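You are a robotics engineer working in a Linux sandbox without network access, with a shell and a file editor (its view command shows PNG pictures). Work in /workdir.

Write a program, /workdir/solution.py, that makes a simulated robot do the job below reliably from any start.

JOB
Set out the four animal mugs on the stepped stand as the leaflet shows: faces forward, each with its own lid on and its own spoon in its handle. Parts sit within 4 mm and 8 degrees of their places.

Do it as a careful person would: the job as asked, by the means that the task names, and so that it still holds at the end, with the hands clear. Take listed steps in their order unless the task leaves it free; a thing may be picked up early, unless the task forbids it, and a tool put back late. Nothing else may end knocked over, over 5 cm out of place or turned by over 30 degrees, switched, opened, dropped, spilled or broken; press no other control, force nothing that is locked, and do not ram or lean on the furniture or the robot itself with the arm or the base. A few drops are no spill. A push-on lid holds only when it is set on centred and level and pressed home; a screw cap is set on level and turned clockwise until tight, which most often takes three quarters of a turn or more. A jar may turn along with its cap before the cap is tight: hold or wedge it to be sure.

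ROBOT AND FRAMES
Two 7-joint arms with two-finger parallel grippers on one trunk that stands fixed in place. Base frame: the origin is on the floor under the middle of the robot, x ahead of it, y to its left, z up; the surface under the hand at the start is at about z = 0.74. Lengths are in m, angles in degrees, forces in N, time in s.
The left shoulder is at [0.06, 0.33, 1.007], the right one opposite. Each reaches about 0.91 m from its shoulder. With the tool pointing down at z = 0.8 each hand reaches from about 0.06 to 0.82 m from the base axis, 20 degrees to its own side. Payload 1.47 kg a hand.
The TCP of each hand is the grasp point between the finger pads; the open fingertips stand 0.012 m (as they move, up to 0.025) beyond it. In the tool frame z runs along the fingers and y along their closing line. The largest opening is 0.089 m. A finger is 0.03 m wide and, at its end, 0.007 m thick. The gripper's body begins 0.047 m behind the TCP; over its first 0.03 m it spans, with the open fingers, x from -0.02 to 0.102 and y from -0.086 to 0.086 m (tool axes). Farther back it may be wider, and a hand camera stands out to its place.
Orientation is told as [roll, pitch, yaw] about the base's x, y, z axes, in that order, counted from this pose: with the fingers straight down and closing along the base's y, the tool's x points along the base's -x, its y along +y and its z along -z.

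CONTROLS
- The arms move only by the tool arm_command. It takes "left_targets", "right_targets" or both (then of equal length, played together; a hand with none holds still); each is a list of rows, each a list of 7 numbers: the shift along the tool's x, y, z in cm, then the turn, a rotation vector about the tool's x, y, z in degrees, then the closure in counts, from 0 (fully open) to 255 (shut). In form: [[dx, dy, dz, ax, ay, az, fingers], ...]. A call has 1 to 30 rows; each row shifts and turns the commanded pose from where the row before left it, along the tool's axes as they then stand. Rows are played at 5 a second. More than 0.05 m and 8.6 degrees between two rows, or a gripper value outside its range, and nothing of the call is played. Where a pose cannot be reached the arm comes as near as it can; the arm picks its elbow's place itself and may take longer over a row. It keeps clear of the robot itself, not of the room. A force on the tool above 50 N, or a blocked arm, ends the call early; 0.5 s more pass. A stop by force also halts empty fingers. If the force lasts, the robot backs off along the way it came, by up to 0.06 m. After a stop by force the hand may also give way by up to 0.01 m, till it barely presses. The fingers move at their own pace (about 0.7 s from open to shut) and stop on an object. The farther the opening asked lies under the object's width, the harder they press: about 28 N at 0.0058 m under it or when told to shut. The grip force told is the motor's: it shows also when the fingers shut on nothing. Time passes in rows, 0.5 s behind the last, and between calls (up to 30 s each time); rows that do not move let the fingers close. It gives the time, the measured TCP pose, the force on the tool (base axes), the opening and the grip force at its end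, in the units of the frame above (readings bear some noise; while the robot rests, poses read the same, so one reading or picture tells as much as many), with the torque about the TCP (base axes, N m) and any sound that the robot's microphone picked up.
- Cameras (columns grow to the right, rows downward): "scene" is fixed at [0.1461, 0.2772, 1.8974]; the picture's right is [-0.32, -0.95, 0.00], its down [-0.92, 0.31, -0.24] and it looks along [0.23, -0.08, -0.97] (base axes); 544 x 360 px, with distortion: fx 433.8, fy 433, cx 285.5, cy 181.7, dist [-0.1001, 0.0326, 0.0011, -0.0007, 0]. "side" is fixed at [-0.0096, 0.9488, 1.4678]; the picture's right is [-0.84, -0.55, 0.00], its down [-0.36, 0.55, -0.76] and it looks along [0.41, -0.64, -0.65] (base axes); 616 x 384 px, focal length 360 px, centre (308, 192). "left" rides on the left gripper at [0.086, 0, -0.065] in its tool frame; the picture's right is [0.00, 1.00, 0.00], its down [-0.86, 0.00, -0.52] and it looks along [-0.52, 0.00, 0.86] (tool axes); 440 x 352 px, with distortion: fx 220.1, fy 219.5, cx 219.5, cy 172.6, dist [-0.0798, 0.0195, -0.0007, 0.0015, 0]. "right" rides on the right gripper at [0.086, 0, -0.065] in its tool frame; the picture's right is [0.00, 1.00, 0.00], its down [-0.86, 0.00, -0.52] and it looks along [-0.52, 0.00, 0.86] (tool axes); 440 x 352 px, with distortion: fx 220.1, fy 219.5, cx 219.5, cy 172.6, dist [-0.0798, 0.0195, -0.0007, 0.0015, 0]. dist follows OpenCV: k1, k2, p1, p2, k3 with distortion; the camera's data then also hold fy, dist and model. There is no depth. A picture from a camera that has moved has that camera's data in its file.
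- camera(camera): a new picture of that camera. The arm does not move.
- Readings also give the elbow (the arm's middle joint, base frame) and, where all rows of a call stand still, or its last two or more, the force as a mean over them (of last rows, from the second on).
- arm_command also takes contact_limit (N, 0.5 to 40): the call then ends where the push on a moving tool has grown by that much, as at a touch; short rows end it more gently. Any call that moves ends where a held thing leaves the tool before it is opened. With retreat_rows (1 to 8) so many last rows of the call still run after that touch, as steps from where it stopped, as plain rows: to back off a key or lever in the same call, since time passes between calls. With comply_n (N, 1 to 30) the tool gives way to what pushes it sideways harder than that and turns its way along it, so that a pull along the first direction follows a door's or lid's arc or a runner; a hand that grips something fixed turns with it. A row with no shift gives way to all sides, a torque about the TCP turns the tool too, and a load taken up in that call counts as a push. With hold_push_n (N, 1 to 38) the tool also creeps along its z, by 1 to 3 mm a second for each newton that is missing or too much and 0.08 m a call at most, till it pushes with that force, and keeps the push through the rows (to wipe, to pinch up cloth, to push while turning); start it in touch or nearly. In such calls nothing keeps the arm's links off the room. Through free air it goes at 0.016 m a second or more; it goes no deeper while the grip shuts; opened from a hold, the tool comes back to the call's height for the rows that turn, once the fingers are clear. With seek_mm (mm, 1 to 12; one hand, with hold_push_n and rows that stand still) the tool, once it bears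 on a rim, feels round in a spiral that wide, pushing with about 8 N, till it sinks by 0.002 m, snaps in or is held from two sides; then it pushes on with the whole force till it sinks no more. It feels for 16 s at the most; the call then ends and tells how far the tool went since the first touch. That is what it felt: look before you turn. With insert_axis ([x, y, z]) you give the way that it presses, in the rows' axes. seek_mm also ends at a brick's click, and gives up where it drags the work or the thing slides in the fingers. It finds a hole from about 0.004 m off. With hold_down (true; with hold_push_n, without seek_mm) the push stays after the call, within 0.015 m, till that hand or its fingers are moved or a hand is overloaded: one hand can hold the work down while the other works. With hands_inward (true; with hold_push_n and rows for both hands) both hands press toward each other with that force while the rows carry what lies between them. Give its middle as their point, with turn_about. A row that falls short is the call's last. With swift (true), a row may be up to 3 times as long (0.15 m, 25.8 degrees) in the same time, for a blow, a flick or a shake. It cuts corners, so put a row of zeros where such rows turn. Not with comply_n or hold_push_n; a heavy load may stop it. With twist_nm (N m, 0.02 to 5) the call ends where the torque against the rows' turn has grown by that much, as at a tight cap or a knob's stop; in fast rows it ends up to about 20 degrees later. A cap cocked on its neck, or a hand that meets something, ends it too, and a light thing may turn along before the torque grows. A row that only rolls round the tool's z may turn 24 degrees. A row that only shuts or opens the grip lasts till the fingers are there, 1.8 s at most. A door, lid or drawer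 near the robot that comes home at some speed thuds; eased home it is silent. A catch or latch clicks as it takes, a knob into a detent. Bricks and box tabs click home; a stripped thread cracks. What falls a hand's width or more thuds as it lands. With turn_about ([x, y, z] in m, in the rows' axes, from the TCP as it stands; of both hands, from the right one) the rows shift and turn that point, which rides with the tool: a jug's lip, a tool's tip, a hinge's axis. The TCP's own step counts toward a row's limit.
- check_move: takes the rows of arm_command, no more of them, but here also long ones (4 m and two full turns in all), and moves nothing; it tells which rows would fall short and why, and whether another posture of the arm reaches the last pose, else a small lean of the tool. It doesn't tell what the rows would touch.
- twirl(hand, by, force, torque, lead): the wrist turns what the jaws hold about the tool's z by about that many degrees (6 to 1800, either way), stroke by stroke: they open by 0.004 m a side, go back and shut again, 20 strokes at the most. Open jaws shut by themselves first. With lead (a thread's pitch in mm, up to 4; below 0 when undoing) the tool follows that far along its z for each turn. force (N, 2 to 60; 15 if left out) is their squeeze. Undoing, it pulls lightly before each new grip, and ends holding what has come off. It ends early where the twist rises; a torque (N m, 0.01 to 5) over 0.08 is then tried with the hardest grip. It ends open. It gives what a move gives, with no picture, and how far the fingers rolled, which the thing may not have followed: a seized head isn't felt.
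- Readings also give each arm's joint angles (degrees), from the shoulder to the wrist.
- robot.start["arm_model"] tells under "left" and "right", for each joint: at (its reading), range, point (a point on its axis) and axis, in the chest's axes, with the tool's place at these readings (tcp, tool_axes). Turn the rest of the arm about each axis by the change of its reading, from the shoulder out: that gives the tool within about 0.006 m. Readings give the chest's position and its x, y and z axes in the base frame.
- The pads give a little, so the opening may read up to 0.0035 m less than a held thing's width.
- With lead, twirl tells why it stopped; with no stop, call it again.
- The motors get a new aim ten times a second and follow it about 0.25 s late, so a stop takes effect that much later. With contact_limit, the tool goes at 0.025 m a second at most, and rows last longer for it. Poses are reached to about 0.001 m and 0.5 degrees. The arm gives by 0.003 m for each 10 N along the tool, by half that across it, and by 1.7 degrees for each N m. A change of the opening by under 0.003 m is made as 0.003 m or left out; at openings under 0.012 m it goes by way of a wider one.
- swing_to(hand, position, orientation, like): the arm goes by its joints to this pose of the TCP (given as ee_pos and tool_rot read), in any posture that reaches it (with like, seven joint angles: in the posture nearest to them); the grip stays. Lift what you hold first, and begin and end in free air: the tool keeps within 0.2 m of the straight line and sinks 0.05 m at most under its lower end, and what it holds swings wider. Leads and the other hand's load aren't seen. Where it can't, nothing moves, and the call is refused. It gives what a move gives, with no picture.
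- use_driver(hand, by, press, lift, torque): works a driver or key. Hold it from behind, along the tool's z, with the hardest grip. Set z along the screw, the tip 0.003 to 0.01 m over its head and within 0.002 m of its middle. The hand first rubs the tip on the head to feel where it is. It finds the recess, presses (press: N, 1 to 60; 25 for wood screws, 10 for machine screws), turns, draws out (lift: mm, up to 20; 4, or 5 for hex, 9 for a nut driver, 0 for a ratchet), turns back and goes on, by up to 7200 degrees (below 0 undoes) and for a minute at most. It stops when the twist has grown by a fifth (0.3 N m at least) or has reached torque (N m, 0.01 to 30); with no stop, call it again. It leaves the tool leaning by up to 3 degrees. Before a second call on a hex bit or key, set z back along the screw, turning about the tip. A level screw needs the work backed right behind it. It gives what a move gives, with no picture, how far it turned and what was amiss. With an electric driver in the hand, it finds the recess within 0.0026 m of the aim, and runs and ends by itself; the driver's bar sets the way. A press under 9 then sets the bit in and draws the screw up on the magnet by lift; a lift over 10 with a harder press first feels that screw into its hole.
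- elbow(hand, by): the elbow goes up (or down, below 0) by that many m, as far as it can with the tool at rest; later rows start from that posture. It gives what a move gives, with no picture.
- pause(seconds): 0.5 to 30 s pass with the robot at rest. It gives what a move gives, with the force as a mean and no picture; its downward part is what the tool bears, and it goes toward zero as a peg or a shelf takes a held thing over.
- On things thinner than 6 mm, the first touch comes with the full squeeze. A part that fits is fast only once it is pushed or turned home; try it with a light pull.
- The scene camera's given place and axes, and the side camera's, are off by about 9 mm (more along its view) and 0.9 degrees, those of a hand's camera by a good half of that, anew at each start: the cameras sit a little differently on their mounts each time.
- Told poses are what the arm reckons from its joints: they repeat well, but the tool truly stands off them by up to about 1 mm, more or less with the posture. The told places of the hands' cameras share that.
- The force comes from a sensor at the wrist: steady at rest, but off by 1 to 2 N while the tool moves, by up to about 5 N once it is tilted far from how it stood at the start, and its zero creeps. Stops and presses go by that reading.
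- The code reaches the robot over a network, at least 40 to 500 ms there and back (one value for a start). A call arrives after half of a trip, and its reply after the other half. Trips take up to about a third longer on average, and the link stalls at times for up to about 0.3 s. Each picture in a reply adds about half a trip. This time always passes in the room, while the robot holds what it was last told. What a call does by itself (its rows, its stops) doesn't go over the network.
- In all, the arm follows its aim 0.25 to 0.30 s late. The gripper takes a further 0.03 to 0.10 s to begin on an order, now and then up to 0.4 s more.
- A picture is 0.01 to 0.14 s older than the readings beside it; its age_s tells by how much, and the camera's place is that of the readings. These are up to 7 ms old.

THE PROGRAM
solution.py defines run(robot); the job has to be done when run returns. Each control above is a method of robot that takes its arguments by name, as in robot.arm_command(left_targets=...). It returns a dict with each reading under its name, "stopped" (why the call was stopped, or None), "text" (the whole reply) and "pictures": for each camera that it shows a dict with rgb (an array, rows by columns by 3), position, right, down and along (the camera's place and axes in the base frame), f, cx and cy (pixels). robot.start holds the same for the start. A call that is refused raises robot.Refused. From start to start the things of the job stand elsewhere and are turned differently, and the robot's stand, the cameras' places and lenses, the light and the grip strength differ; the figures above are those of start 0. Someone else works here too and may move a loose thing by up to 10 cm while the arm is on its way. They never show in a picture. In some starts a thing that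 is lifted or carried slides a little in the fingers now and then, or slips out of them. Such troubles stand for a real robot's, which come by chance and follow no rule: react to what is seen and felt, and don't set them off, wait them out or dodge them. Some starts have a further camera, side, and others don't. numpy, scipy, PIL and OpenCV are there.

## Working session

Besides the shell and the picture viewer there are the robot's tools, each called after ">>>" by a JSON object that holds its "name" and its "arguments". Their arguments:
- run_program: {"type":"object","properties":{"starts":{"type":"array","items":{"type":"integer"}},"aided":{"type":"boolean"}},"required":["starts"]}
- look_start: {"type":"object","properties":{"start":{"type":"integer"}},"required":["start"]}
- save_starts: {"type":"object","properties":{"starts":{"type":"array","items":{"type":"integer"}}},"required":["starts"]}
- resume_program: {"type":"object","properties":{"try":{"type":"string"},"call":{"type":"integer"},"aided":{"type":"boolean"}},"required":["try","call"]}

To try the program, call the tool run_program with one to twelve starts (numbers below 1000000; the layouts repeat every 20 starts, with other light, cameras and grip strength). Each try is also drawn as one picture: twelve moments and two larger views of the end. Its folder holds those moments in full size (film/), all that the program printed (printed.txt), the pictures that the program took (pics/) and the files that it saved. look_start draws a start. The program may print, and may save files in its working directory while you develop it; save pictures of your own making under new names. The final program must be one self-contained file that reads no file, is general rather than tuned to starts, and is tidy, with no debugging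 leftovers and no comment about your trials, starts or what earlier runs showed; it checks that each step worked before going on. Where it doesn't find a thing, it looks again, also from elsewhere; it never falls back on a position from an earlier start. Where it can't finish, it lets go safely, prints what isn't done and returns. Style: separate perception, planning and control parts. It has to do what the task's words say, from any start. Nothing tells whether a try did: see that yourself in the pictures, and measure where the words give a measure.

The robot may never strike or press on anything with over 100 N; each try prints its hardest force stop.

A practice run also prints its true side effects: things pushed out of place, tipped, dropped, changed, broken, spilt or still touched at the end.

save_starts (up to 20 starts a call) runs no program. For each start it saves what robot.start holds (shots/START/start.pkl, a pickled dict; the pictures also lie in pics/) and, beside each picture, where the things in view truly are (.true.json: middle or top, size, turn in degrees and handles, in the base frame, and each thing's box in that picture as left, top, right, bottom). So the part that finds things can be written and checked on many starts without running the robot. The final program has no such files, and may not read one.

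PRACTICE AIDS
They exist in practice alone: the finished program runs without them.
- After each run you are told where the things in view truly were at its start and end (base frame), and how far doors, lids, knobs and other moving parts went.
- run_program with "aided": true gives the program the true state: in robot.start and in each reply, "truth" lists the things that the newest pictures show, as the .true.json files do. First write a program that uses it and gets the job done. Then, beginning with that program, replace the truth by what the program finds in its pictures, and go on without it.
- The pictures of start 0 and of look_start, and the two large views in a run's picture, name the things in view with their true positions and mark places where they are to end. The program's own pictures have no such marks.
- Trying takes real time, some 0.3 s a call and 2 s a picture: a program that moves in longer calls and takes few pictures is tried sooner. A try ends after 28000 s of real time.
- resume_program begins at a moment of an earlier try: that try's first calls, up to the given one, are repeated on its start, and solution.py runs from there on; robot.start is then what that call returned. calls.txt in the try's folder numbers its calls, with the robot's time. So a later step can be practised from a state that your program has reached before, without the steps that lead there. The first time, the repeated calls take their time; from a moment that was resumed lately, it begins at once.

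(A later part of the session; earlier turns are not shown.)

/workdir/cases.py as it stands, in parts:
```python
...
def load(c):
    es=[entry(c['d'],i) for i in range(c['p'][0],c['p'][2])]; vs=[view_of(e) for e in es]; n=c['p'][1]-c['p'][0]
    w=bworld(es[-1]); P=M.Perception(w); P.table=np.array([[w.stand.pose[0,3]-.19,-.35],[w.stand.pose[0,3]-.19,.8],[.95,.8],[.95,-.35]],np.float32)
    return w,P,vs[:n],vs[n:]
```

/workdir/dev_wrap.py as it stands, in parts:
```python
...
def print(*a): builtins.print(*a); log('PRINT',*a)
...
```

View /workdir/runs/049_start8210/film.png

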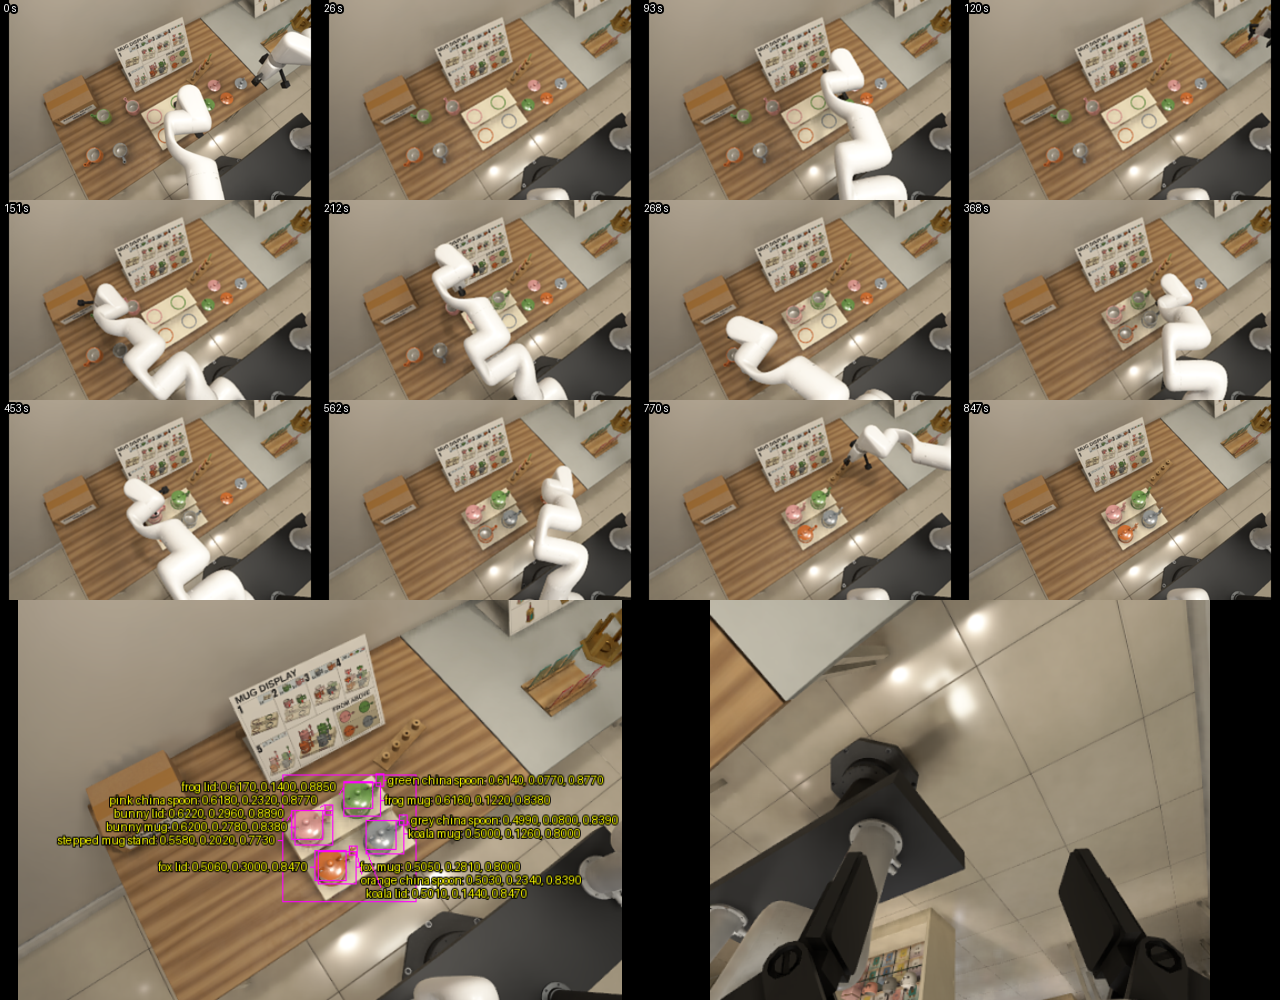

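```bash
cd /workdir && mkdir -p old/final_v10b && cp solution.py old/final_v10b/ && cmp solution.py runs/049_start8000/solution.py && sed -n 1,12p runs/049_start8210/calls.txt | cut -c1-260; grep -n "255" runs/049_start8210/calls.txt | head -8 | cut -c1-300
```

```text
1 1.8 s swing_to
2 3.6 s swing_to
3 5.4 s swing_to
4 6.6 s pause
5 8.5 s swing_to
6 9.7 s pause
7 9.9 s camera
8 12.9 s swing_to
9 14.1 s pause
10 14.2 s camera
11 16.5 s swing_to
12 17.7 s pause
142:142 255.1 s arm_command
143:143 255.2 s camera
255:255 430.3 s swing_to
```

```bash
cd /workdir && ls runs/049_start8210/pics | head -5; cat $(ls runs/049_start8210/pics/*.json | sed -n 10p) | head -c 700; echo; cat sheet3.py; for d in runs/049_*; do echo $d $(ls $d/pics/*.png | wc -l) $(grep -c swing_to $d/calls.txt) $(grep -c arm_command $d/calls.txt); done
```

```text
000_left.json
000_left.png
000_right.json
000_right.png
000_scene.json
{"position": [0.2176, 0.5729, 1.2493], "right": [-0.0914, 0.9958, -0.0022], "down": [0.8775, 0.0816, 0.4726], "along": [0.4708, 0.0412, -0.8813], "f": 220.1, "cx": 219.5, "cy": 172.6, "fy": 219.5, "dist": [-0.0798, 0.0195, -0.0007, 0.0015, 0], "model": "radial", "age_s": 0.029}
import glob,os,cv2,sys,numpy as np
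d=glob.glob('runs/'+sys.argv[1]+'*')[0]; lo,hi=int(sys.argv[2]),int(sys.argv[3])
fs=sorted(glob.glob(d+'/pics/*.png'),key=lambda f:int(os.path.basename(f).split('_')[0]))
fs=[f for f in fs if lo<=int(os.path.basename(f).split('_')[0])<=hi]
ims=[]
for f in fs:
    im=cv2.resize(cv2.imread(f),(160,128),interpolation=cv2.INTER_AREA); cv2.putText(im,os.path.basename(f)[:5],(3,12),0,.45,(0,255,255),1); ims.append(im)
cols=10
while len(ims)%cols: ims.append(np.zeros_like(ims[0]))
cv2.imwrite('v/x.png',np.vstack([np.hstack(ims[i:i+cols]) for i in range(0,len(ims),cols)])); print(len(fs))
runs/049_start8000 103 108 159
runs/049_start8021 100 94 148
runs/049_start8042 102 102 155
runs/049_start8063 100 97 147
runs/049_start8084 100 93 155
runs/049_start8105 100 100 151
runs/049_start8126 103 90 154
runs/049_start8147 103 101 156
runs/049_start8168 100 119 149
runs/049_start8189 112 103 171
runs/049_start8210 111 131 171
runs/049_start8231 101 99 156
```

```bash
cd /workdir && python sheet3.py 049_start8189 0 200 && cp v/x.png v/a.png && python sheet3.py 049_start8210 0 200 && cp v/x.png v/b.png
```

```text
46
43
```

View /workdir/v/a.png

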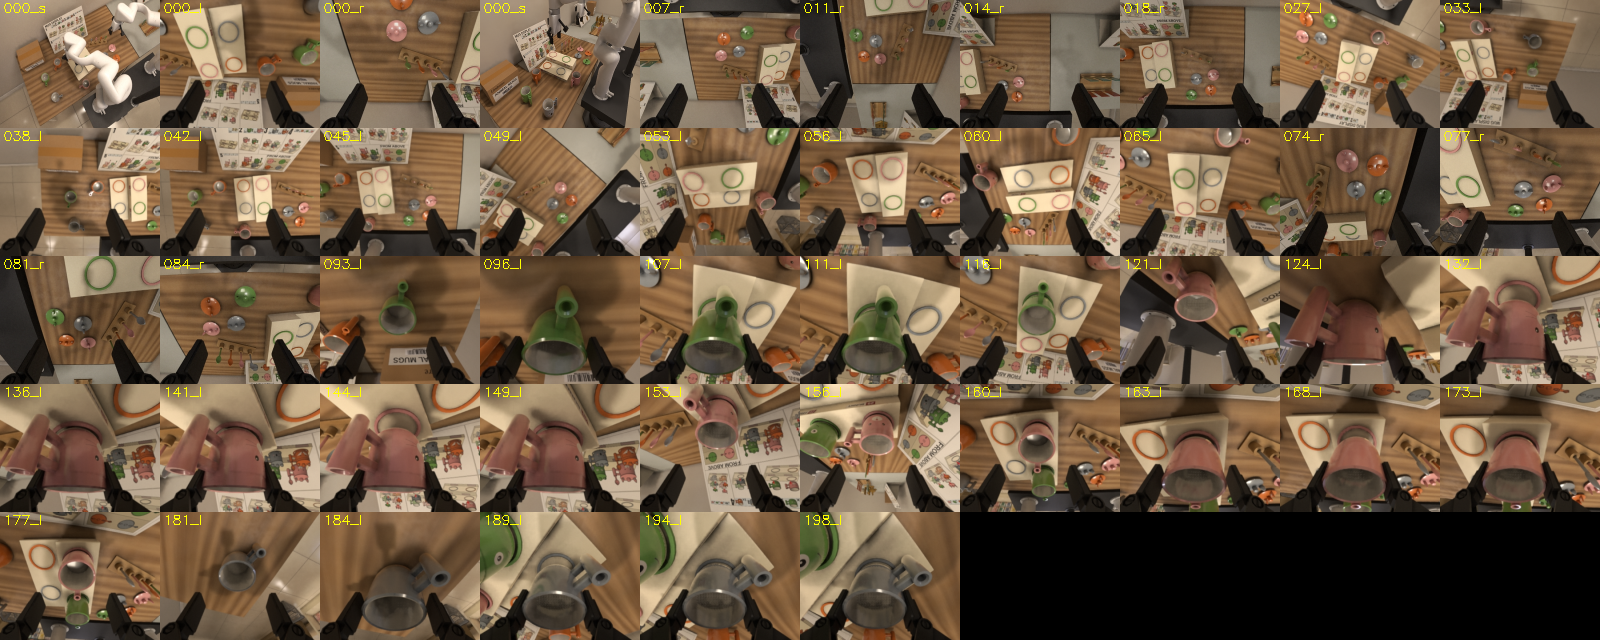

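View /workdir/v/b.png

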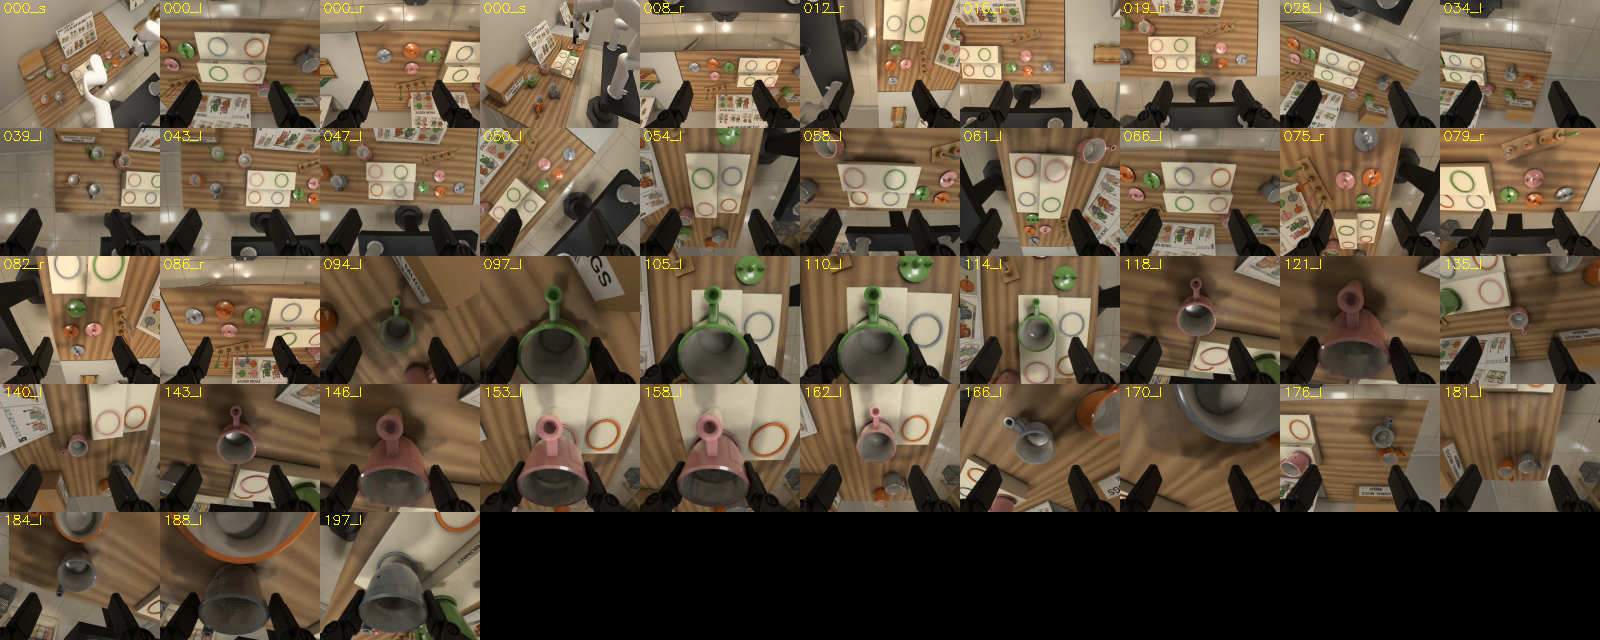

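```bash
cd /workdir && cat > research.py <<'EOF'
# lists the re-searches (looks at 62 deg) of a clean-build run and draws the pictures around each
import glob,os,json,sys,cv2,numpy as np
rows=[]
for d in sorted(glob.glob('runs/'+sys.argv[1]+'*')):
    fs=sorted(glob.glob(d+'/pics/*.json'),key=lambda f:int(os.path.basename(f).split('_')[0]))[4:]
    n=[int(os.path.basename(f).split('_')[0]) for f in fs]
    el=[np.degrees(np.arcsin(-json.load(open(f))['along'][2])) for f in fs]
    hits=[i for i in range(18,len(fs)) if min(abs(el[i]-e) for e in (62,72,52))<0.25]
    first=[i for i in hits if i-1 not in hits]
    calls=[l.split()[-1] for l in open(d+'/calls.txt')]
    print(d,len(fs),[(n[i],round(el[i],1)) for i in hits])
    for i in first:
        print('   ',n[i-1],' '.join(c[:3] for c in calls[n[i-1]:n[i]]))
        ims=[]
        for f in fs[i-3:i+5]:
            im=cv2.resize(cv2.imread(f[:-4]+'png'),(190,152),interpolation=cv2.INTER_AREA); cv2.putText(im,d[-4:]+' '+os.path.basename(f)[:5],(3,12),0,.45,(0,255,255),1); ims.append(im)
        while len(ims)<8: ims.append(np.zeros_like(ims[0]))
        rows.append(np.hstack(ims))
if rows: cv2.imwrite('v/x.png',np.vstack(rows))
EOF
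python research.py 049
```

```text
runs/049_start8000 99 [(236, np.float64(71.9)), (242, np.float64(62.0))]
    228 arm arm arm swi arm pau cam arm
runs/049_start8021 96 []
runs/049_start8042 98 [(437, np.float64(62.0)), (440, np.float64(61.8))]
    432 swi pau cam swi swi
runs/049_start8063 96 []
runs/049_start8084 96 []
runs/049_start8105 96 []
runs/049_start8126 99 []
runs/049_start8147 99 [(146, np.float64(62.0)), (151, np.float64(61.9))]
    142 arm pau cam arm
runs/049_start8168 96 []
runs/049_start8189 108 [(473, np.float64(61.8)), (476, np.float64(62.0))]
    468 cam swi swi pau
runs/049_start8210 107 [(135, np.float64(62.2)), (140, np.float64(62.1)), (176, np.float64(62.0)), (181, np.float64(62.1))]
    121 cam arm arm arm swi pau cam arm arm pau cam arm arm arm
    170 cam arm arm cam arm arm
runs/049_start8231 97 []
```

View /workdir/v/x.png

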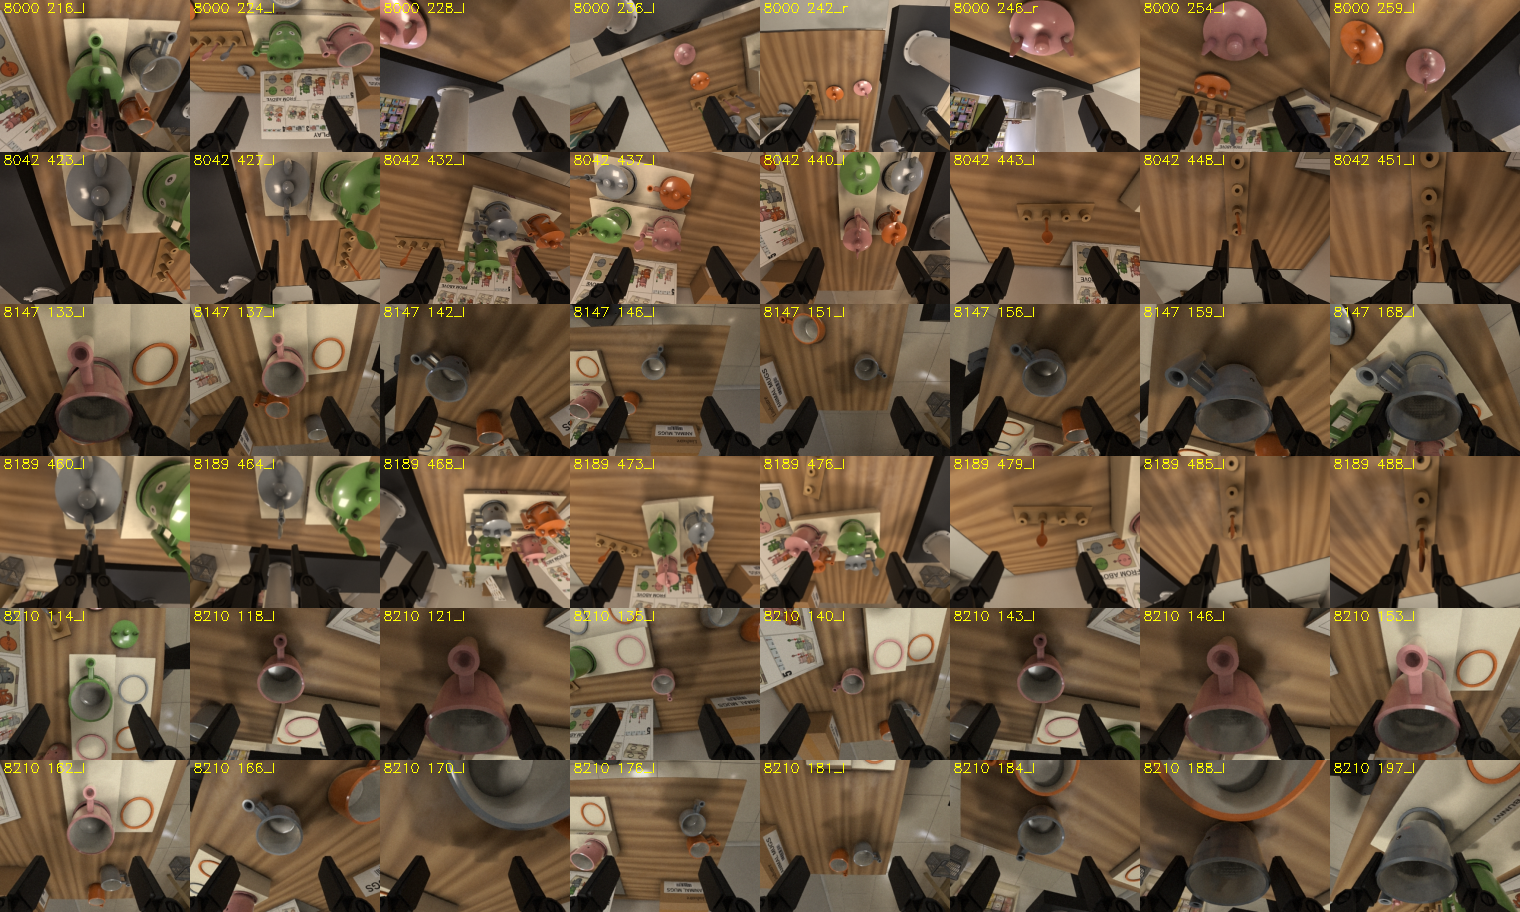

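>>> {"name": "run_program", "arguments": {"starts": [8252,8273,8294,8315,8336,8357,8378,8399,8404,8430,8453,8477]}}

```text
start 8252: the program ran to its end; ended at 916 s after 495 calls; force stops 0; side effects: none; picture: runs/050_start8252/film.png
truly, at the start (base frame, m): stepped mug stand middle [0.383, 0.203, 0.773], turned -91.0 degrees; bunny mug middle [0.402, 0.49, 0.776], turned -4.0 degrees; bunny lid middle [0.579, 0.117, 0.762], turned 85.0 degrees; pink china spoon middle [0.489, -0.064, 0.803], turned -90.0 degrees; frog mug middle [0.441, 0.669, 0.776], turned -127.0 degrees; frog lid middle [0.26, -0.142, 0.758], turned 80.0 degrees; green china spoon middle [0.489, -0.168, 0.803], turned -90.0 degrees; fox mug middle [0.565, 0.481, 0.776], turned 13.0 degrees; fox lid middle [0.375, -0.151, 0.758], turned -130.0 degrees; orange china spoon middle [0.489, -0.116, 0.803], turned -90.0 degrees; koala mug middle [0.25, 0.695, 0.776], turned 78.0 degrees; koala lid middle [0.371, -0.026, 0.758], turned -79.0 degrees; grey china spoon middle [0.489, -0.012, 0.803], turned -90.0 degrees; spoon block middle [0.49, -0.09, 0.758], turned -90.0 degrees; mug display leaflet middle [0.761, 0.272, 0.873], turned -85.0 degrees
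truly, at the end (base frame, m): stepped mug stand middle [0.383, 0.203, 0.773], turned -91.0 degrees; bunny mug middle [0.445, 0.279, 0.838], turned -91.0 degrees; bunny lid middle [0.447, 0.296, 0.889], turned -92.0 degrees; pink china spoon middle [0.444, 0.232, 0.877], turned -91.0 degrees; frog mug middle [0.442, 0.124, 0.838], turned -91.0 degrees; frog lid middle [0.443, 0.142, 0.885], turned -92.0 degrees; green china spoon middle [0.441, 0.077, 0.877], turned -92.0 degrees; fox mug middle [0.331, 0.281, 0.8], turned -91.0 degrees; fox lid middle [0.331, 0.298, 0.847], turned -92.0 degrees; orange china spoon middle [0.329, 0.234, 0.839], turned -91.0 degrees; koala mug middle [0.327, 0.126, 0.8], turned -92.0 degrees; koala lid middle [0.327, 0.143, 0.847], turned -94.0 degrees; grey china spoon middle [0.325, 0.08, 0.839], turned -92.0 degrees; red glass pane middle [0.355, -0.645, 0.794], turned -90.0 degrees; red glass pane middle [0.355, -0.725, 0.794], turned -90.0 degrees; teal glass pane middle [0.455, -0.645, 0.794], turned -90.0 degrees
All parts are in their places.

start 8273: the program ran to its end; ended at 681 s after 429 calls; force stops 0; side effects: none; picture: runs/050_start8273/film.png
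truly, at the start (base frame, m): stepped mug stand middle [0.461, 0.162, 0.773], turned 5.0 degrees; bunny mug middle [0.382, 0.485, 0.776], turned -103.0 degrees; bunny lid middle [0.432, -0.278, 0.762], turned -4.0 degrees; pink china spoon middle [0.57, -0.121, 0.803], turned -97.0 degrees; frog mug middle [0.533, 0.581, 0.776], turned 126.0 degrees; frog lid middle [0.317, -0.037, 0.758], turned -89.0 degrees; green china spoon middle [0.557, -0.224, 0.803], turned -97.0 degrees; fox mug middle [0.532, 0.421, 0.776], turned 88.0 degrees; fox lid middle [0.38, -0.165, 0.758], turned -86.0 degrees; orange china spoon middle [0.564, -0.173, 0.803], turned -97.0 degrees; koala mug middle [0.385, 0.662, 0.776], turned 132.0 degrees; koala lid middle [0.449, -0.058, 0.758], turned 108.0 degrees; grey china spoon middle [0.576, -0.069, 0.803], turned -97.0 degrees; spoon block middle [0.568, -0.147, 0.758], turned -97.0 degrees; mug display leaflet middle [0.783, 0.127, 0.873], turned -102.0 degrees
truly, at the end (base frame, m): stepped mug stand middle [0.461, 0.162, 0.773], turned 5.0 degrees; bunny mug middle [0.38, 0.215, 0.838], turned 4.0 degrees; bunny lid middle [0.361, 0.215, 0.889], turned 4.0 degrees; pink china spoon middle [0.427, 0.219, 0.877], turned 5.0 degrees; frog mug middle [0.534, 0.228, 0.838], turned 5.0 degrees; frog lid middle [0.517, 0.227, 0.885], turned 5.0 degrees; green china spoon middle [0.58, 0.233, 0.877], turned 4.0 degrees; fox mug middle [0.388, 0.101, 0.8], turned 4.0 degrees; fox lid middle [0.371, 0.1, 0.847], turned 5.0 degrees; orange china spoon middle [0.435, 0.104, 0.839], turned 5.0 degrees; koala mug middle [0.544, 0.114, 0.8], turned 5.0 degrees; koala lid middle [0.526, 0.112, 0.847], turned 5.0 degrees; grey china spoon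 middle [0.59, 0.118, 0.839], turned 5.0 degrees; red glass pane middle [0.405, -0.695, 0.794], turned -90.0 degrees; teal glass pane middle [0.505, -0.695, 0.794], turned -90.0 degrees
All parts are in their places.

start 8294: the program ran to its end; ended at 774 s after 443 calls; force stops 0; side effects: none; picture: runs/050_start8294/film.png
truly, at the start (base frame, m): stepped mug stand middle [0.482, 0.203, 0.773], turned -94.0 degrees; bunny mug middle [0.296, 0.429, 0.776], turned 165.0 degrees; bunny lid middle [0.416, -0.273, 0.762], turned -81.0 degrees; pink china spoon middle [0.517, -0.075, 0.803], turned -73.0 degrees; frog mug middle [0.424, 0.715, 0.776], turned 131.0 degrees; frog lid middle [0.275, -0.013, 0.758], turned -74.0 degrees; green china spoon middle [0.547, -0.174, 0.803], turned -73.0 degrees; fox mug middle [0.602, 0.457, 0.776], turned 77.0 degrees; fox lid middle [0.288, -0.271, 0.758], turned -98.0 degrees; orange china spoon middle [0.532, -0.125, 0.803], turned -73.0 degrees; koala mug middle [0.457, 0.509, 0.776], turned 164.0 degrees; koala lid middle [0.401, -0.03, 0.758], turned -74.0 degrees; grey china spoon middle [0.502, -0.025, 0.803], turned -73.0 degrees; spoon block middle [0.526, -0.099, 0.758], turned -73.0 degrees; mug display leaflet middle [0.735, 0.099, 0.873], turned -90.0 degrees
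truly, at the end (base frame, m): stepped mug stand middle [0.482, 0.203, 0.773], turned -94.0 degrees; bunny mug middle [0.547, 0.276, 0.838], turned -93.0 degrees; bunny lid middle [0.548, 0.294, 0.889], turned -94.0 degrees; pink china spoon middle [0.544, 0.229, 0.877], turned -94.0 degrees; frog mug middle [0.536, 0.121, 0.838], turned -93.0 degrees; frog lid middle [0.537, 0.139, 0.885], turned -94.0 degrees; green china spoon middle [0.534, 0.075, 0.877], turned -94.0 degrees; fox mug middle [0.432, 0.283, 0.8], turned -95.0 degrees; fox lid middle [0.433, 0.3, 0.847], turned -96.0 degrees; orange china spoon middle [0.427, 0.237, 0.839], turned -94.0 degrees; koala mug middle [0.422, 0.129, 0.8], turned -93.0 degrees; koala lid middle [0.422, 0.146, 0.847], turned -94.0 degrees; grey china spoon middle [0.42, 0.082, 0.839], turned -94.0 degrees; red glass pane middle [0.355, -0.645, 0.794], turned -90.0 degrees; red glass pane middle [0.355, -0.725, 0.794], turned -90.0 degrees; red glass pane middle [0.355, -0.805, 0.794], turned -90.0 degrees
All parts are in their places.

start 8315: the program ran to its end; ended at 670 s after 460 calls; force stops 0; side effects: none; picture: runs/050_start8315/film.png
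truly, at the start (base frame, m): stepped mug stand middle [0.429, 0.178, 0.773], turned -7.0 degrees; bunny mug middle [0.315, 0.397, 0.776], turned -124.0 degrees; bunny lid middle [0.305, -0.311, 0.762], turned 85.0 degrees; pink china spoon middle [0.473, -0.098, 0.803], turned -88.0 degrees; frog mug middle [0.434, 0.596, 0.776], turned -100.0 degrees; frog lid middle [0.589, -0.133, 0.758], turned 111.0 degrees; green china spoon middle [0.477, -0.202, 0.803], turned -88.0 degrees; fox mug middle [0.506, 0.387, 0.776], turned -175.0 degrees; fox lid middle [0.37, -0.141, 0.758], turned 30.0 degrees; orange china spoon middle [0.475, -0.15, 0.803], turned -88.0 degrees; koala mug middle [0.293, 0.602, 0.776], turned 109.0 degrees; koala lid middle [0.281, -0.02, 0.758], turned 177.0 degrees; grey china spoon middle [0.472, -0.046, 0.803], turned -88.0 degrees; spoon block middle [0.476, -0.124, 0.758], turned -88.0 degrees; mug display leaflet middle [0.711, 0.174, 0.873], turned -92.0 degrees
truly, at the end (base frame, m): stepped mug stand middle [0.429, 0.178, 0.773], turned -7.0 degrees; bunny mug middle [0.359, 0.246, 0.838], turned -7.0 degrees; bunny lid middle [0.34, 0.249, 0.889], turned -7.0 degrees; pink china spoon middle [0.404, 0.24, 0.877], turned -7.0 degrees; frog mug middle [0.513, 0.228, 0.838], turned -6.0 degrees; frog lid middle [0.496, 0.23, 0.885], turned -7.0 degrees; green china spoon middle [0.559, 0.223, 0.877], turned -7.0 degrees; fox mug middle [0.345, 0.132, 0.8], turned -7.0 degrees; fox lid middle [0.328, 0.134, 0.847], turned -7.0 degrees; orange china spoon middle [0.391, 0.127, 0.839], turned -6.0 degrees; koala mug middle [0.501, 0.114, 0.8], turned -7.0 degrees; koala lid middle [0.484, 0.116, 0.847], turned -7.0 degrees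; grey china spoon middle [0.546, 0.108, 0.839], turned -7.0 degrees; red glass pane middle [0.355, -0.695, 0.794], turned -90.0 degrees; red glass pane middle [0.355, -0.775, 0.794], turned -90.0 degrees; teal glass pane middle [0.455, -0.695, 0.794], turned -90.0 degrees
All parts are in their places.

start 8336: the program ran to its end; ended at 786 s after 435 calls; force stops 0; side effects: none; picture: runs/050_start8336/film.png
truly, at the start (base frame, m): stepped mug stand middle [0.401, 0.299, 0.773], turned -80.0 degrees; bunny mug middle [0.608, 0.572, 0.776], turned -175.0 degrees; bunny lid middle [0.446, -0.076, 0.762], turned -76.0 degrees; pink china spoon middle [0.609, 0.099, 0.803], turned -100.0 degrees; frog mug middle [0.515, 0.734, 0.776], turned 31.0 degrees; frog lid middle [0.408, 0.058, 0.758], turned -10.0 degrees; green china spoon middle [0.591, -0.004, 0.803], turned -100.0 degrees; fox mug middle [0.635, 0.359, 0.776], turned -18.0 degrees; fox lid middle [0.32, -0.094, 0.758], turned -79.0 degrees; orange china spoon middle [0.6, 0.048, 0.803], turned -100.0 degrees; koala mug middle [0.384, 0.581, 0.776], turned 151.0 degrees; koala lid middle [0.432, -0.203, 0.758], turned 18.0 degrees; grey china spoon middle [0.619, 0.15, 0.803], turned -100.0 degrees; spoon block middle [0.606, 0.073, 0.758], turned -100.0 degrees
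truly, at the end (base frame, m): stepped mug stand middle [0.401, 0.299, 0.773], turned -80.0 degrees; bunny mug middle [0.447, 0.386, 0.838], turned -81.0 degrees; bunny lid middle [0.445, 0.404, 0.889], turned -81.0 degrees; pink china spoon middle [0.455, 0.34, 0.877], turned -81.0 degrees; frog mug middle [0.472, 0.232, 0.838], turned -81.0 degrees; frog lid middle [0.47, 0.249, 0.885], turned -83.0 degrees; green china spoon middle [0.479, 0.186, 0.877], turned -81.0 degrees; fox mug middle [0.335, 0.367, 0.8], turned -81.0 degrees; fox lid middle [0.332, 0.384, 0.847], turned -81.0 degrees; orange china spoon middle [0.341, 0.321, 0.839], turned -81.0 degrees; koala mug middle [0.36, 0.213, 0.8], turned -82.0 degrees; koala lid middle [0.357, 0.231, 0.847], turned -82.0 degrees; grey china spoon middle [0.367, 0.166, 0.839], turned -81.0 degrees; red glass pane middle [0.405, -0.675, 0.794], turned -90.0 degrees; red glass pane middle [0.405, -0.595, 0.794], turned -90.0 degrees; pane rack middle [0.455, -0.675, 0.751], turned -90.0 degrees
All parts are in their places.

start 8357: the program ran to its end; ended at 768 s after 454 calls; force stops 0; side effects: none; picture: runs/050_start8357/film.png
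truly, at the start (base frame, m): stepped mug stand middle [0.485, 0.21, 0.773], turned -90.0 degrees; bunny mug middle [0.392, 0.476, 0.776], turned -20.0 degrees; bunny lid middle [0.491, -0.144, 0.762], turned -101.0 degrees; pink china spoon middle [0.584, -0.066, 0.803], turned -88.0 degrees; frog mug middle [0.632, 0.674, 0.776], turned 73.0 degrees; frog lid middle [0.515, -0.302, 0.758], turned -109.0 degrees; green china spoon middle [0.588, -0.17, 0.803], turned -88.0 degrees; fox mug middle [0.549, 0.492, 0.776], turned -123.0 degrees; fox lid middle [0.384, -0.268, 0.758], turned -126.0 degrees; orange china spoon middle [0.586, -0.118, 0.803], turned -88.0 degrees; koala mug middle [0.431, 0.639, 0.776], turned -50.0 degrees; koala lid middle [0.474, -0.029, 0.758], turned -77.0 degrees; grey china spoon middle [0.583, -0.014, 0.803], turned -88.0 degrees; spoon block middle [0.587, -0.092, 0.758], turned -88.0 degrees
truly, at the end (base frame, m): stepped mug stand middle [0.485, 0.21, 0.773], turned -90.0 degrees; bunny mug middle [0.546, 0.286, 0.838], turned -91.0 degrees; bunny lid middle [0.547, 0.304, 0.889], turned -92.0 degrees; pink china spoon middle [0.545, 0.239, 0.877], turned -91.0 degrees; frog mug middle [0.546, 0.133, 0.838], turned -90.0 degrees; frog lid middle [0.546, 0.151, 0.885], turned -90.0 degrees; green china spoon middle [0.545, 0.086, 0.877], turned -90.0 degrees; fox mug middle [0.429, 0.287, 0.8], turned -91.0 degrees; fox lid middle [0.43, 0.304, 0.847], turned -91.0 degrees; orange china spoon middle [0.428, 0.24, 0.839], turned -90.0 degrees; koala mug middle [0.43, 0.133, 0.8], turned -90.0 degrees; koala lid middle [0.431, 0.15, 0.847], turned -90.0 degrees; grey china spoon middle [0.43, 0.086, 0.839], turned -90.0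 degrees; red glass pane middle [0.455, -0.645, 0.794], turned -90.0 degrees; red glass pane middle [0.455, -0.725, 0.794], turned -90.0 degrees; red glass pane middle [0.455, -0.805, 0.794], turned -90.0 degrees
All parts are in their places.

start 8378: the program ran to its end; ended at 1052 s after 653 calls; force stops 0; side effects: none; picture: runs/050_start8378/film.png
truly, at the start (base frame, m): stepped mug stand middle [0.38, 0.202, 0.773], turned -87.0 degrees; bunny mug middle [0.316, 0.457, 0.776], turned -99.0 degrees; bunny lid middle [0.577, 0.252, 0.762], turned -3.0 degrees; pink china spoon middle [0.449, -0.058, 0.803], turned -78.0 degrees; frog mug middle [0.53, 0.625, 0.776], turned -155.0 degrees; frog lid middle [0.282, -0.245, 0.758], turned 52.0 degrees; green china spoon middle [0.471, -0.16, 0.803], turned -78.0 degrees; fox mug middle [0.452, 0.473, 0.776], turned -146.0 degrees; fox lid middle [0.572, -0.167, 0.758], turned 112.0 degrees; orange china spoon middle [0.46, -0.109, 0.803], turned -78.0 degrees; koala mug middle [0.305, 0.658, 0.776], turned 121.0 degrees; koala lid middle [0.307, -0.058, 0.758], turned 67.0 degrees; grey china spoon middle [0.438, -0.008, 0.803], turned -78.0 degrees; spoon block middle [0.456, -0.084, 0.758], turned -78.0 degrees; mug display leaflet middle [0.758, 0.202, 0.873], turned -95.0 degrees
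truly, at the end (base frame, m): stepped mug stand middle [0.38, 0.202, 0.773], turned -87.0 degrees; bunny mug middle [0.437, 0.283, 0.838], turned -87.0 degrees; bunny lid middle [0.437, 0.301, 0.889], turned -87.0 degrees; pink china spoon middle [0.44, 0.236, 0.877], turned -88.0 degrees; frog mug middle [0.444, 0.128, 0.838], turned -87.0 degrees; frog lid middle [0.443, 0.146, 0.885], turned -88.0 degrees; green china spoon middle [0.446, 0.081, 0.877], turned -88.0 degrees; fox mug middle [0.321, 0.276, 0.8], turned -87.0 degrees; fox lid middle [0.32, 0.295, 0.847], turned -86.0 degrees; orange china spoon middle [0.324, 0.23, 0.839], turned -87.0 degrees; koala mug middle [0.329, 0.121, 0.8], turned -88.0 degrees; koala lid middle [0.328, 0.139, 0.847], turned -88.0 degrees; grey china spoon middle [0.331, 0.075, 0.839], turned -88.0 degrees; red glass pane middle [0.355, -0.645, 0.794], turned -90.0 degrees; red glass pane middle [0.355, -0.725, 0.794], turned -90.0 degrees; teal glass pane middle [0.455, -0.645, 0.794], turned -90.0 degrees
All parts are in their places.

start 8399: the program ran to its end; ended at 664 s after 435 calls; force stops 0; side effects: none; picture: runs/050_start8399/film.png
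truly, at the start (base frame, m): stepped mug stand middle [0.397, 0.163, 0.773], turned -89.0 degrees; bunny mug middle [0.379, 0.442, 0.776], turned 69.0 degrees; bunny lid middle [0.433, -0.221, 0.762], turned -104.0 degrees; pink china spoon middle [0.559, -0.023, 0.803], turned -89.0 degrees; frog mug middle [0.465, 0.603, 0.776], turned -50.0 degrees; frog lid middle [0.326, -0.06, 0.758], turned -111.0 degrees; green china spoon middle [0.561, -0.127, 0.803], turned -89.0 degrees; fox mug middle [0.555, 0.435, 0.776], turned -44.0 degrees; fox lid middle [0.322, -0.202, 0.758], turned 99.0 degrees; orange china spoon middle [0.56, -0.075, 0.803], turned -89.0 degrees; koala mug middle [0.319, 0.597, 0.776], turned 84.0 degrees; koala lid middle [0.463, -0.102, 0.758], turned -73.0 degrees; grey china spoon middle [0.558, 0.029, 0.803], turned -89.0 degrees; spoon block middle [0.561, -0.049, 0.758], turned -89.0 degrees; mug display leaflet middle [0.74, -0.026, 0.873], turned -89.0 degrees
truly, at the end (base frame, m): stepped mug stand middle [0.397, 0.163, 0.773], turned -89.0 degrees; bunny mug middle [0.457, 0.24, 0.838], turned -90.0 degrees; bunny lid middle [0.458, 0.258, 0.889], turned -90.0 degrees; pink china spoon middle [0.457, 0.193, 0.877], turned -90.0 degrees; frog mug middle [0.459, 0.086, 0.838], turned -90.0 degrees; frog lid middle [0.459, 0.104, 0.885], turned -91.0 degrees; green china spoon middle [0.458, 0.039, 0.877], turned -90.0 degrees; fox mug middle [0.341, 0.24, 0.8], turned -90.0 degrees; fox lid middle [0.342, 0.257, 0.847], turned -89.0 degrees; orange china spoon middle [0.342, 0.194, 0.839], turned -90.0 degrees; koala mug middle [0.344, 0.084, 0.8], turned -90.0 degrees; koala lid middle [0.344, 0.102, 0.847], turned -90.0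 degrees; grey china spoon middle [0.344, 0.037, 0.839], turned -90.0 degrees; red glass pane middle [0.405, -0.695, 0.794], turned -90.0 degrees; red glass pane middle [0.405, -0.775, 0.794], turned -90.0 degrees; red glass pane middle [0.405, -0.855, 0.794], turned -90.0 degrees
All parts are in their places.

start 8404: the program ran to its end; ended at 765 s after 429 calls; force stops 0; side effects: none; picture: runs/050_start8404/film.png
truly, at the start (base frame, m): stepped mug stand middle [0.448, 0.255, 0.773], turned -92.0 degrees; bunny mug middle [0.309, 0.503, 0.776], turned -129.0 degrees; bunny lid middle [0.399, -0.205, 0.762], turned 112.0 degrees; pink china spoon middle [0.516, -0.041, 0.803], turned -73.0 degrees; frog mug middle [0.508, 0.65, 0.776], turned -57.0 degrees; frog lid middle [0.252, 0.006, 0.758], turned -94.0 degrees; green china spoon middle [0.546, -0.14, 0.803], turned -73.0 degrees; fox mug middle [0.497, 0.498, 0.776], turned 7.0 degrees; fox lid middle [0.266, -0.13, 0.758], turned -172.0 degrees; orange china spoon middle [0.531, -0.091, 0.803], turned -73.0 degrees; koala mug middle [0.293, 0.694, 0.776], turned -75.0 degrees; koala lid middle [0.373, 0.004, 0.758], turned -76.0 degrees; grey china spoon middle [0.501, 0.009, 0.803], turned -73.0 degrees; spoon block middle [0.525, -0.065, 0.758], turned -73.0 degrees; mug display leaflet middle [0.732, 0.279, 0.873], turned -84.0 degrees
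truly, at the end (base frame, m): stepped mug stand middle [0.448, 0.255, 0.773], turned -92.0 degrees; bunny mug middle [0.512, 0.331, 0.838], turned -93.0 degrees; bunny lid middle [0.513, 0.348, 0.889], turned -92.0 degrees; pink china spoon middle [0.51, 0.284, 0.877], turned -92.0 degrees; frog mug middle [0.505, 0.175, 0.838], turned -92.0 degrees; frog lid middle [0.506, 0.192, 0.885], turned -94.0 degrees; green china spoon middle [0.504, 0.129, 0.877], turned -92.0 degrees; fox mug middle [0.397, 0.335, 0.8], turned -92.0 degrees; fox lid middle [0.398, 0.354, 0.847], turned -93.0 degrees; orange china spoon middle [0.395, 0.289, 0.839], turned -92.0 degrees; koala mug middle [0.391, 0.18, 0.8], turned -92.0 degrees; koala lid middle [0.392, 0.197, 0.847], turned -93.0 degrees; grey china spoon middle [0.389, 0.133, 0.839], turned -93.0 degrees; red glass pane middle [0.355, -0.675, 0.794], turned -90.0 degrees; red glass pane middle [0.355, -0.595, 0.794], turned -90.0 degrees; red glass pane middle [0.355, -0.755, 0.794], turned -90.0 degrees
All parts are in their places.

start 8430: the program ran to its end; ended at 1117 s after 607 calls; force stops 0; side effects: none; picture: runs/050_start8430/film.png
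truly, at the start (base frame, m): stepped mug stand middle [0.558, 0.202, 0.773], turned -92.0 degrees; bunny mug middle [0.754, 0.369, 0.776], turned 10.0 degrees; bunny lid middle [0.601, -0.122, 0.762], turned -91.0 degrees; pink china spoon middle [0.722, -0.087, 0.803], turned -74.0 degrees; frog mug middle [0.791, 0.542, 0.776], turned 55.0 degrees; frog lid middle [0.522, -0.013, 0.758], turned 179.0 degrees; green china spoon middle [0.75, -0.187, 0.803], turned -74.0 degrees; fox mug middle [0.613, 0.684, 0.776], turned 110.0 degrees; fox lid middle [0.491, -0.131, 0.758], turned -111.0 degrees; orange china spoon middle [0.736, -0.137, 0.803], turned -74.0 degrees; koala mug middle [0.546, 0.544, 0.776], turned 171.0 degrees; koala lid middle [0.519, -0.271, 0.758], turned 113.0 degrees; grey china spoon middle [0.708, -0.037, 0.803], turned -74.0 degrees; spoon block middle [0.73, -0.111, 0.758], turned -74.0 degrees
truly, at the end (base frame, m): stepped mug stand middle [0.558, 0.202, 0.773], turned -92.0 degrees; bunny mug middle [0.62, 0.278, 0.838], turned -92.0 degrees; bunny lid middle [0.621, 0.296, 0.889], turned -92.0 degrees; pink china spoon middle [0.618, 0.232, 0.877], turned -91.0 degrees; frog mug middle [0.616, 0.124, 0.838], turned -92.0 degrees; frog lid middle [0.617, 0.143, 0.885], turned -92.0 degrees; green china spoon middle [0.615, 0.078, 0.877], turned -92.0 degrees; fox mug middle [0.505, 0.281, 0.8], turned -93.0 degrees; fox lid middle [0.506, 0.299, 0.847], turned -93.0 degrees; orange china spoon middle [0.503, 0.234, 0.839], turned -92.0 degrees; koala mug middle [0.501, 0.126, 0.8], turned -92.0 degrees; koala lid middle [0.502, 0.144, 0.847], turned -92.0 degrees; grey china spoon middle [0.5, 0.08, 0.839], turned -92.0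 degrees
All parts are in their places.

start 8453: the program ran to its end; ended at 780 s after 440 calls; force stops 0; side effects: none; picture: runs/050_start8453/film.png
truly, at the start (base frame, m): stepped mug stand middle [0.461, 0.162, 0.773], turned 5.0 degrees; bunny mug middle [0.382, 0.485, 0.776], turned -103.0 degrees; bunny lid middle [0.432, -0.278, 0.762], turned -4.0 degrees; pink china spoon middle [0.57, -0.121, 0.803], turned -97.0 degrees; frog mug middle [0.533, 0.581, 0.776], turned 126.0 degrees; frog lid middle [0.317, -0.037, 0.758], turned -89.0 degrees; green china spoon middle [0.557, -0.224, 0.803], turned -97.0 degrees; fox mug middle [0.532, 0.421, 0.776], turned 88.0 degrees; fox lid middle [0.38, -0.165, 0.758], turned -86.0 degrees; orange china spoon middle [0.564, -0.173, 0.803], turned -97.0 degrees; koala mug middle [0.385, 0.662, 0.776], turned 132.0 degrees; koala lid middle [0.449, -0.058, 0.758], turned 108.0 degrees; grey china spoon middle [0.576, -0.069, 0.803], turned -97.0 degrees; spoon block middle [0.568, -0.147, 0.758], turned -97.0 degrees; mug display leaflet middle [0.783, 0.127, 0.873], turned -102.0 degrees
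truly, at the end (base frame, m): stepped mug stand middle [0.461, 0.162, 0.773], turned 5.0 degrees; bunny mug middle [0.378, 0.216, 0.838], turned 4.0 degrees; bunny lid middle [0.36, 0.214, 0.889], turned 4.0 degrees; pink china spoon middle [0.425, 0.219, 0.877], turned 5.0 degrees; frog mug middle [0.534, 0.228, 0.838], turned 5.0 degrees; frog lid middle [0.516, 0.226, 0.885], turned 5.0 degrees; green china spoon middle [0.58, 0.233, 0.877], turned 5.0 degrees; fox mug middle [0.388, 0.101, 0.8], turned 3.0 degrees; fox lid middle [0.37, 0.1, 0.847], turned 4.0 degrees; orange china spoon middle [0.435, 0.104, 0.839], turned 4.0 degrees; koala mug middle [0.544, 0.113, 0.8], turned 5.0 degrees; koala lid middle [0.526, 0.112, 0.847], turned 5.0 degrees; grey china spoon middle [0.59, 0.118, 0.839], turned 6.0 degrees; red glass pane middle [0.405, -0.695, 0.794], turned -90.0 degrees; teal glass pane middle [0.505, -0.695, 0.794], turned -90.0 degrees
All parts are in their places.

start 8477: the program ran to its end; ended at 663 s after 446 calls; force stops 0; side effects: none; picture: runs/050_start8477/film.png
truly, at the start (base frame, m): stepped mug stand middle [0.485, 0.21, 0.773], turned -90.0 degrees; bunny mug middle [0.392, 0.476, 0.776], turned -20.0 degrees; bunny lid middle [0.491, -0.144, 0.762], turned -101.0 degrees; pink china spoon middle [0.584, -0.066, 0.803], turned -88.0 degrees; frog mug middle [0.632, 0.674, 0.776], turned 73.0 degrees; frog lid middle [0.515, -0.302, 0.758], turned -109.0 degrees; green china spoon middle [0.588, -0.17, 0.803], turned -88.0 degrees; fox mug middle [0.549, 0.492, 0.776], turned -123.0 degrees; fox lid middle [0.384, -0.268, 0.758], turned -126.0 degrees; orange china spoon middle [0.586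, -0.118, 0.803], turned -88.0 degrees; koala mug middle [0.431, 0.639, 0.776], turned -50.0 degrees; koala lid middle [0.474, -0.029, 0.758], turned -77.0 degrees; grey china spoon middle [0.583, -0.014, 0.803], turned -88.0 degrees; spoon block middle [0.587, -0.092, 0.758], turned -88.0 degrees; mug display leaflet middle [0.767, 0.2, 0.873], turned -85.0 degrees
truly, at the end (base frame, m): stepped mug stand middle [0.485, 0.21, 0.773], turned -90.0 degrees; bunny mug middle [0.545, 0.288, 0.838], turned -91.0 degrees; bunny lid middle [0.546, 0.307, 0.889], turned -91.0 degrees; pink china spoon middle [0.544, 0.242, 0.877], turned -90.0 degrees; frog mug middle [0.545, 0.133, 0.838], turned -90.0 degrees; frog lid middle [0.545, 0.151, 0.885], turned -91.0 degrees; green china spoon middle [0.545, 0.086, 0.877], turned -90.0 degrees; fox mug middle [0.429, 0.287, 0.8], turned -90.0 degrees; fox lid middle [0.43, 0.305, 0.847], turned -90.0 degrees; orange china spoon middle [0.428, 0.241, 0.839], turned -90.0 degrees; koala mug middle [0.431, 0.132, 0.8], turned -91.0 degrees; koala lid middle [0.43, 0.15, 0.847], turned -90.0 degrees; grey china spoon middle [0.43, 0.086, 0.839], turned -90.0 degrees; red glass pane middle [0.455, -0.645, 0.794], turned -90.0 degrees; red glass pane middle [0.455, -0.725, 0.794], turned -90.0 degrees; red glass pane middle [0.455, -0.805, 0.794], turned -90.0 degrees
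All parts are in their places.
```

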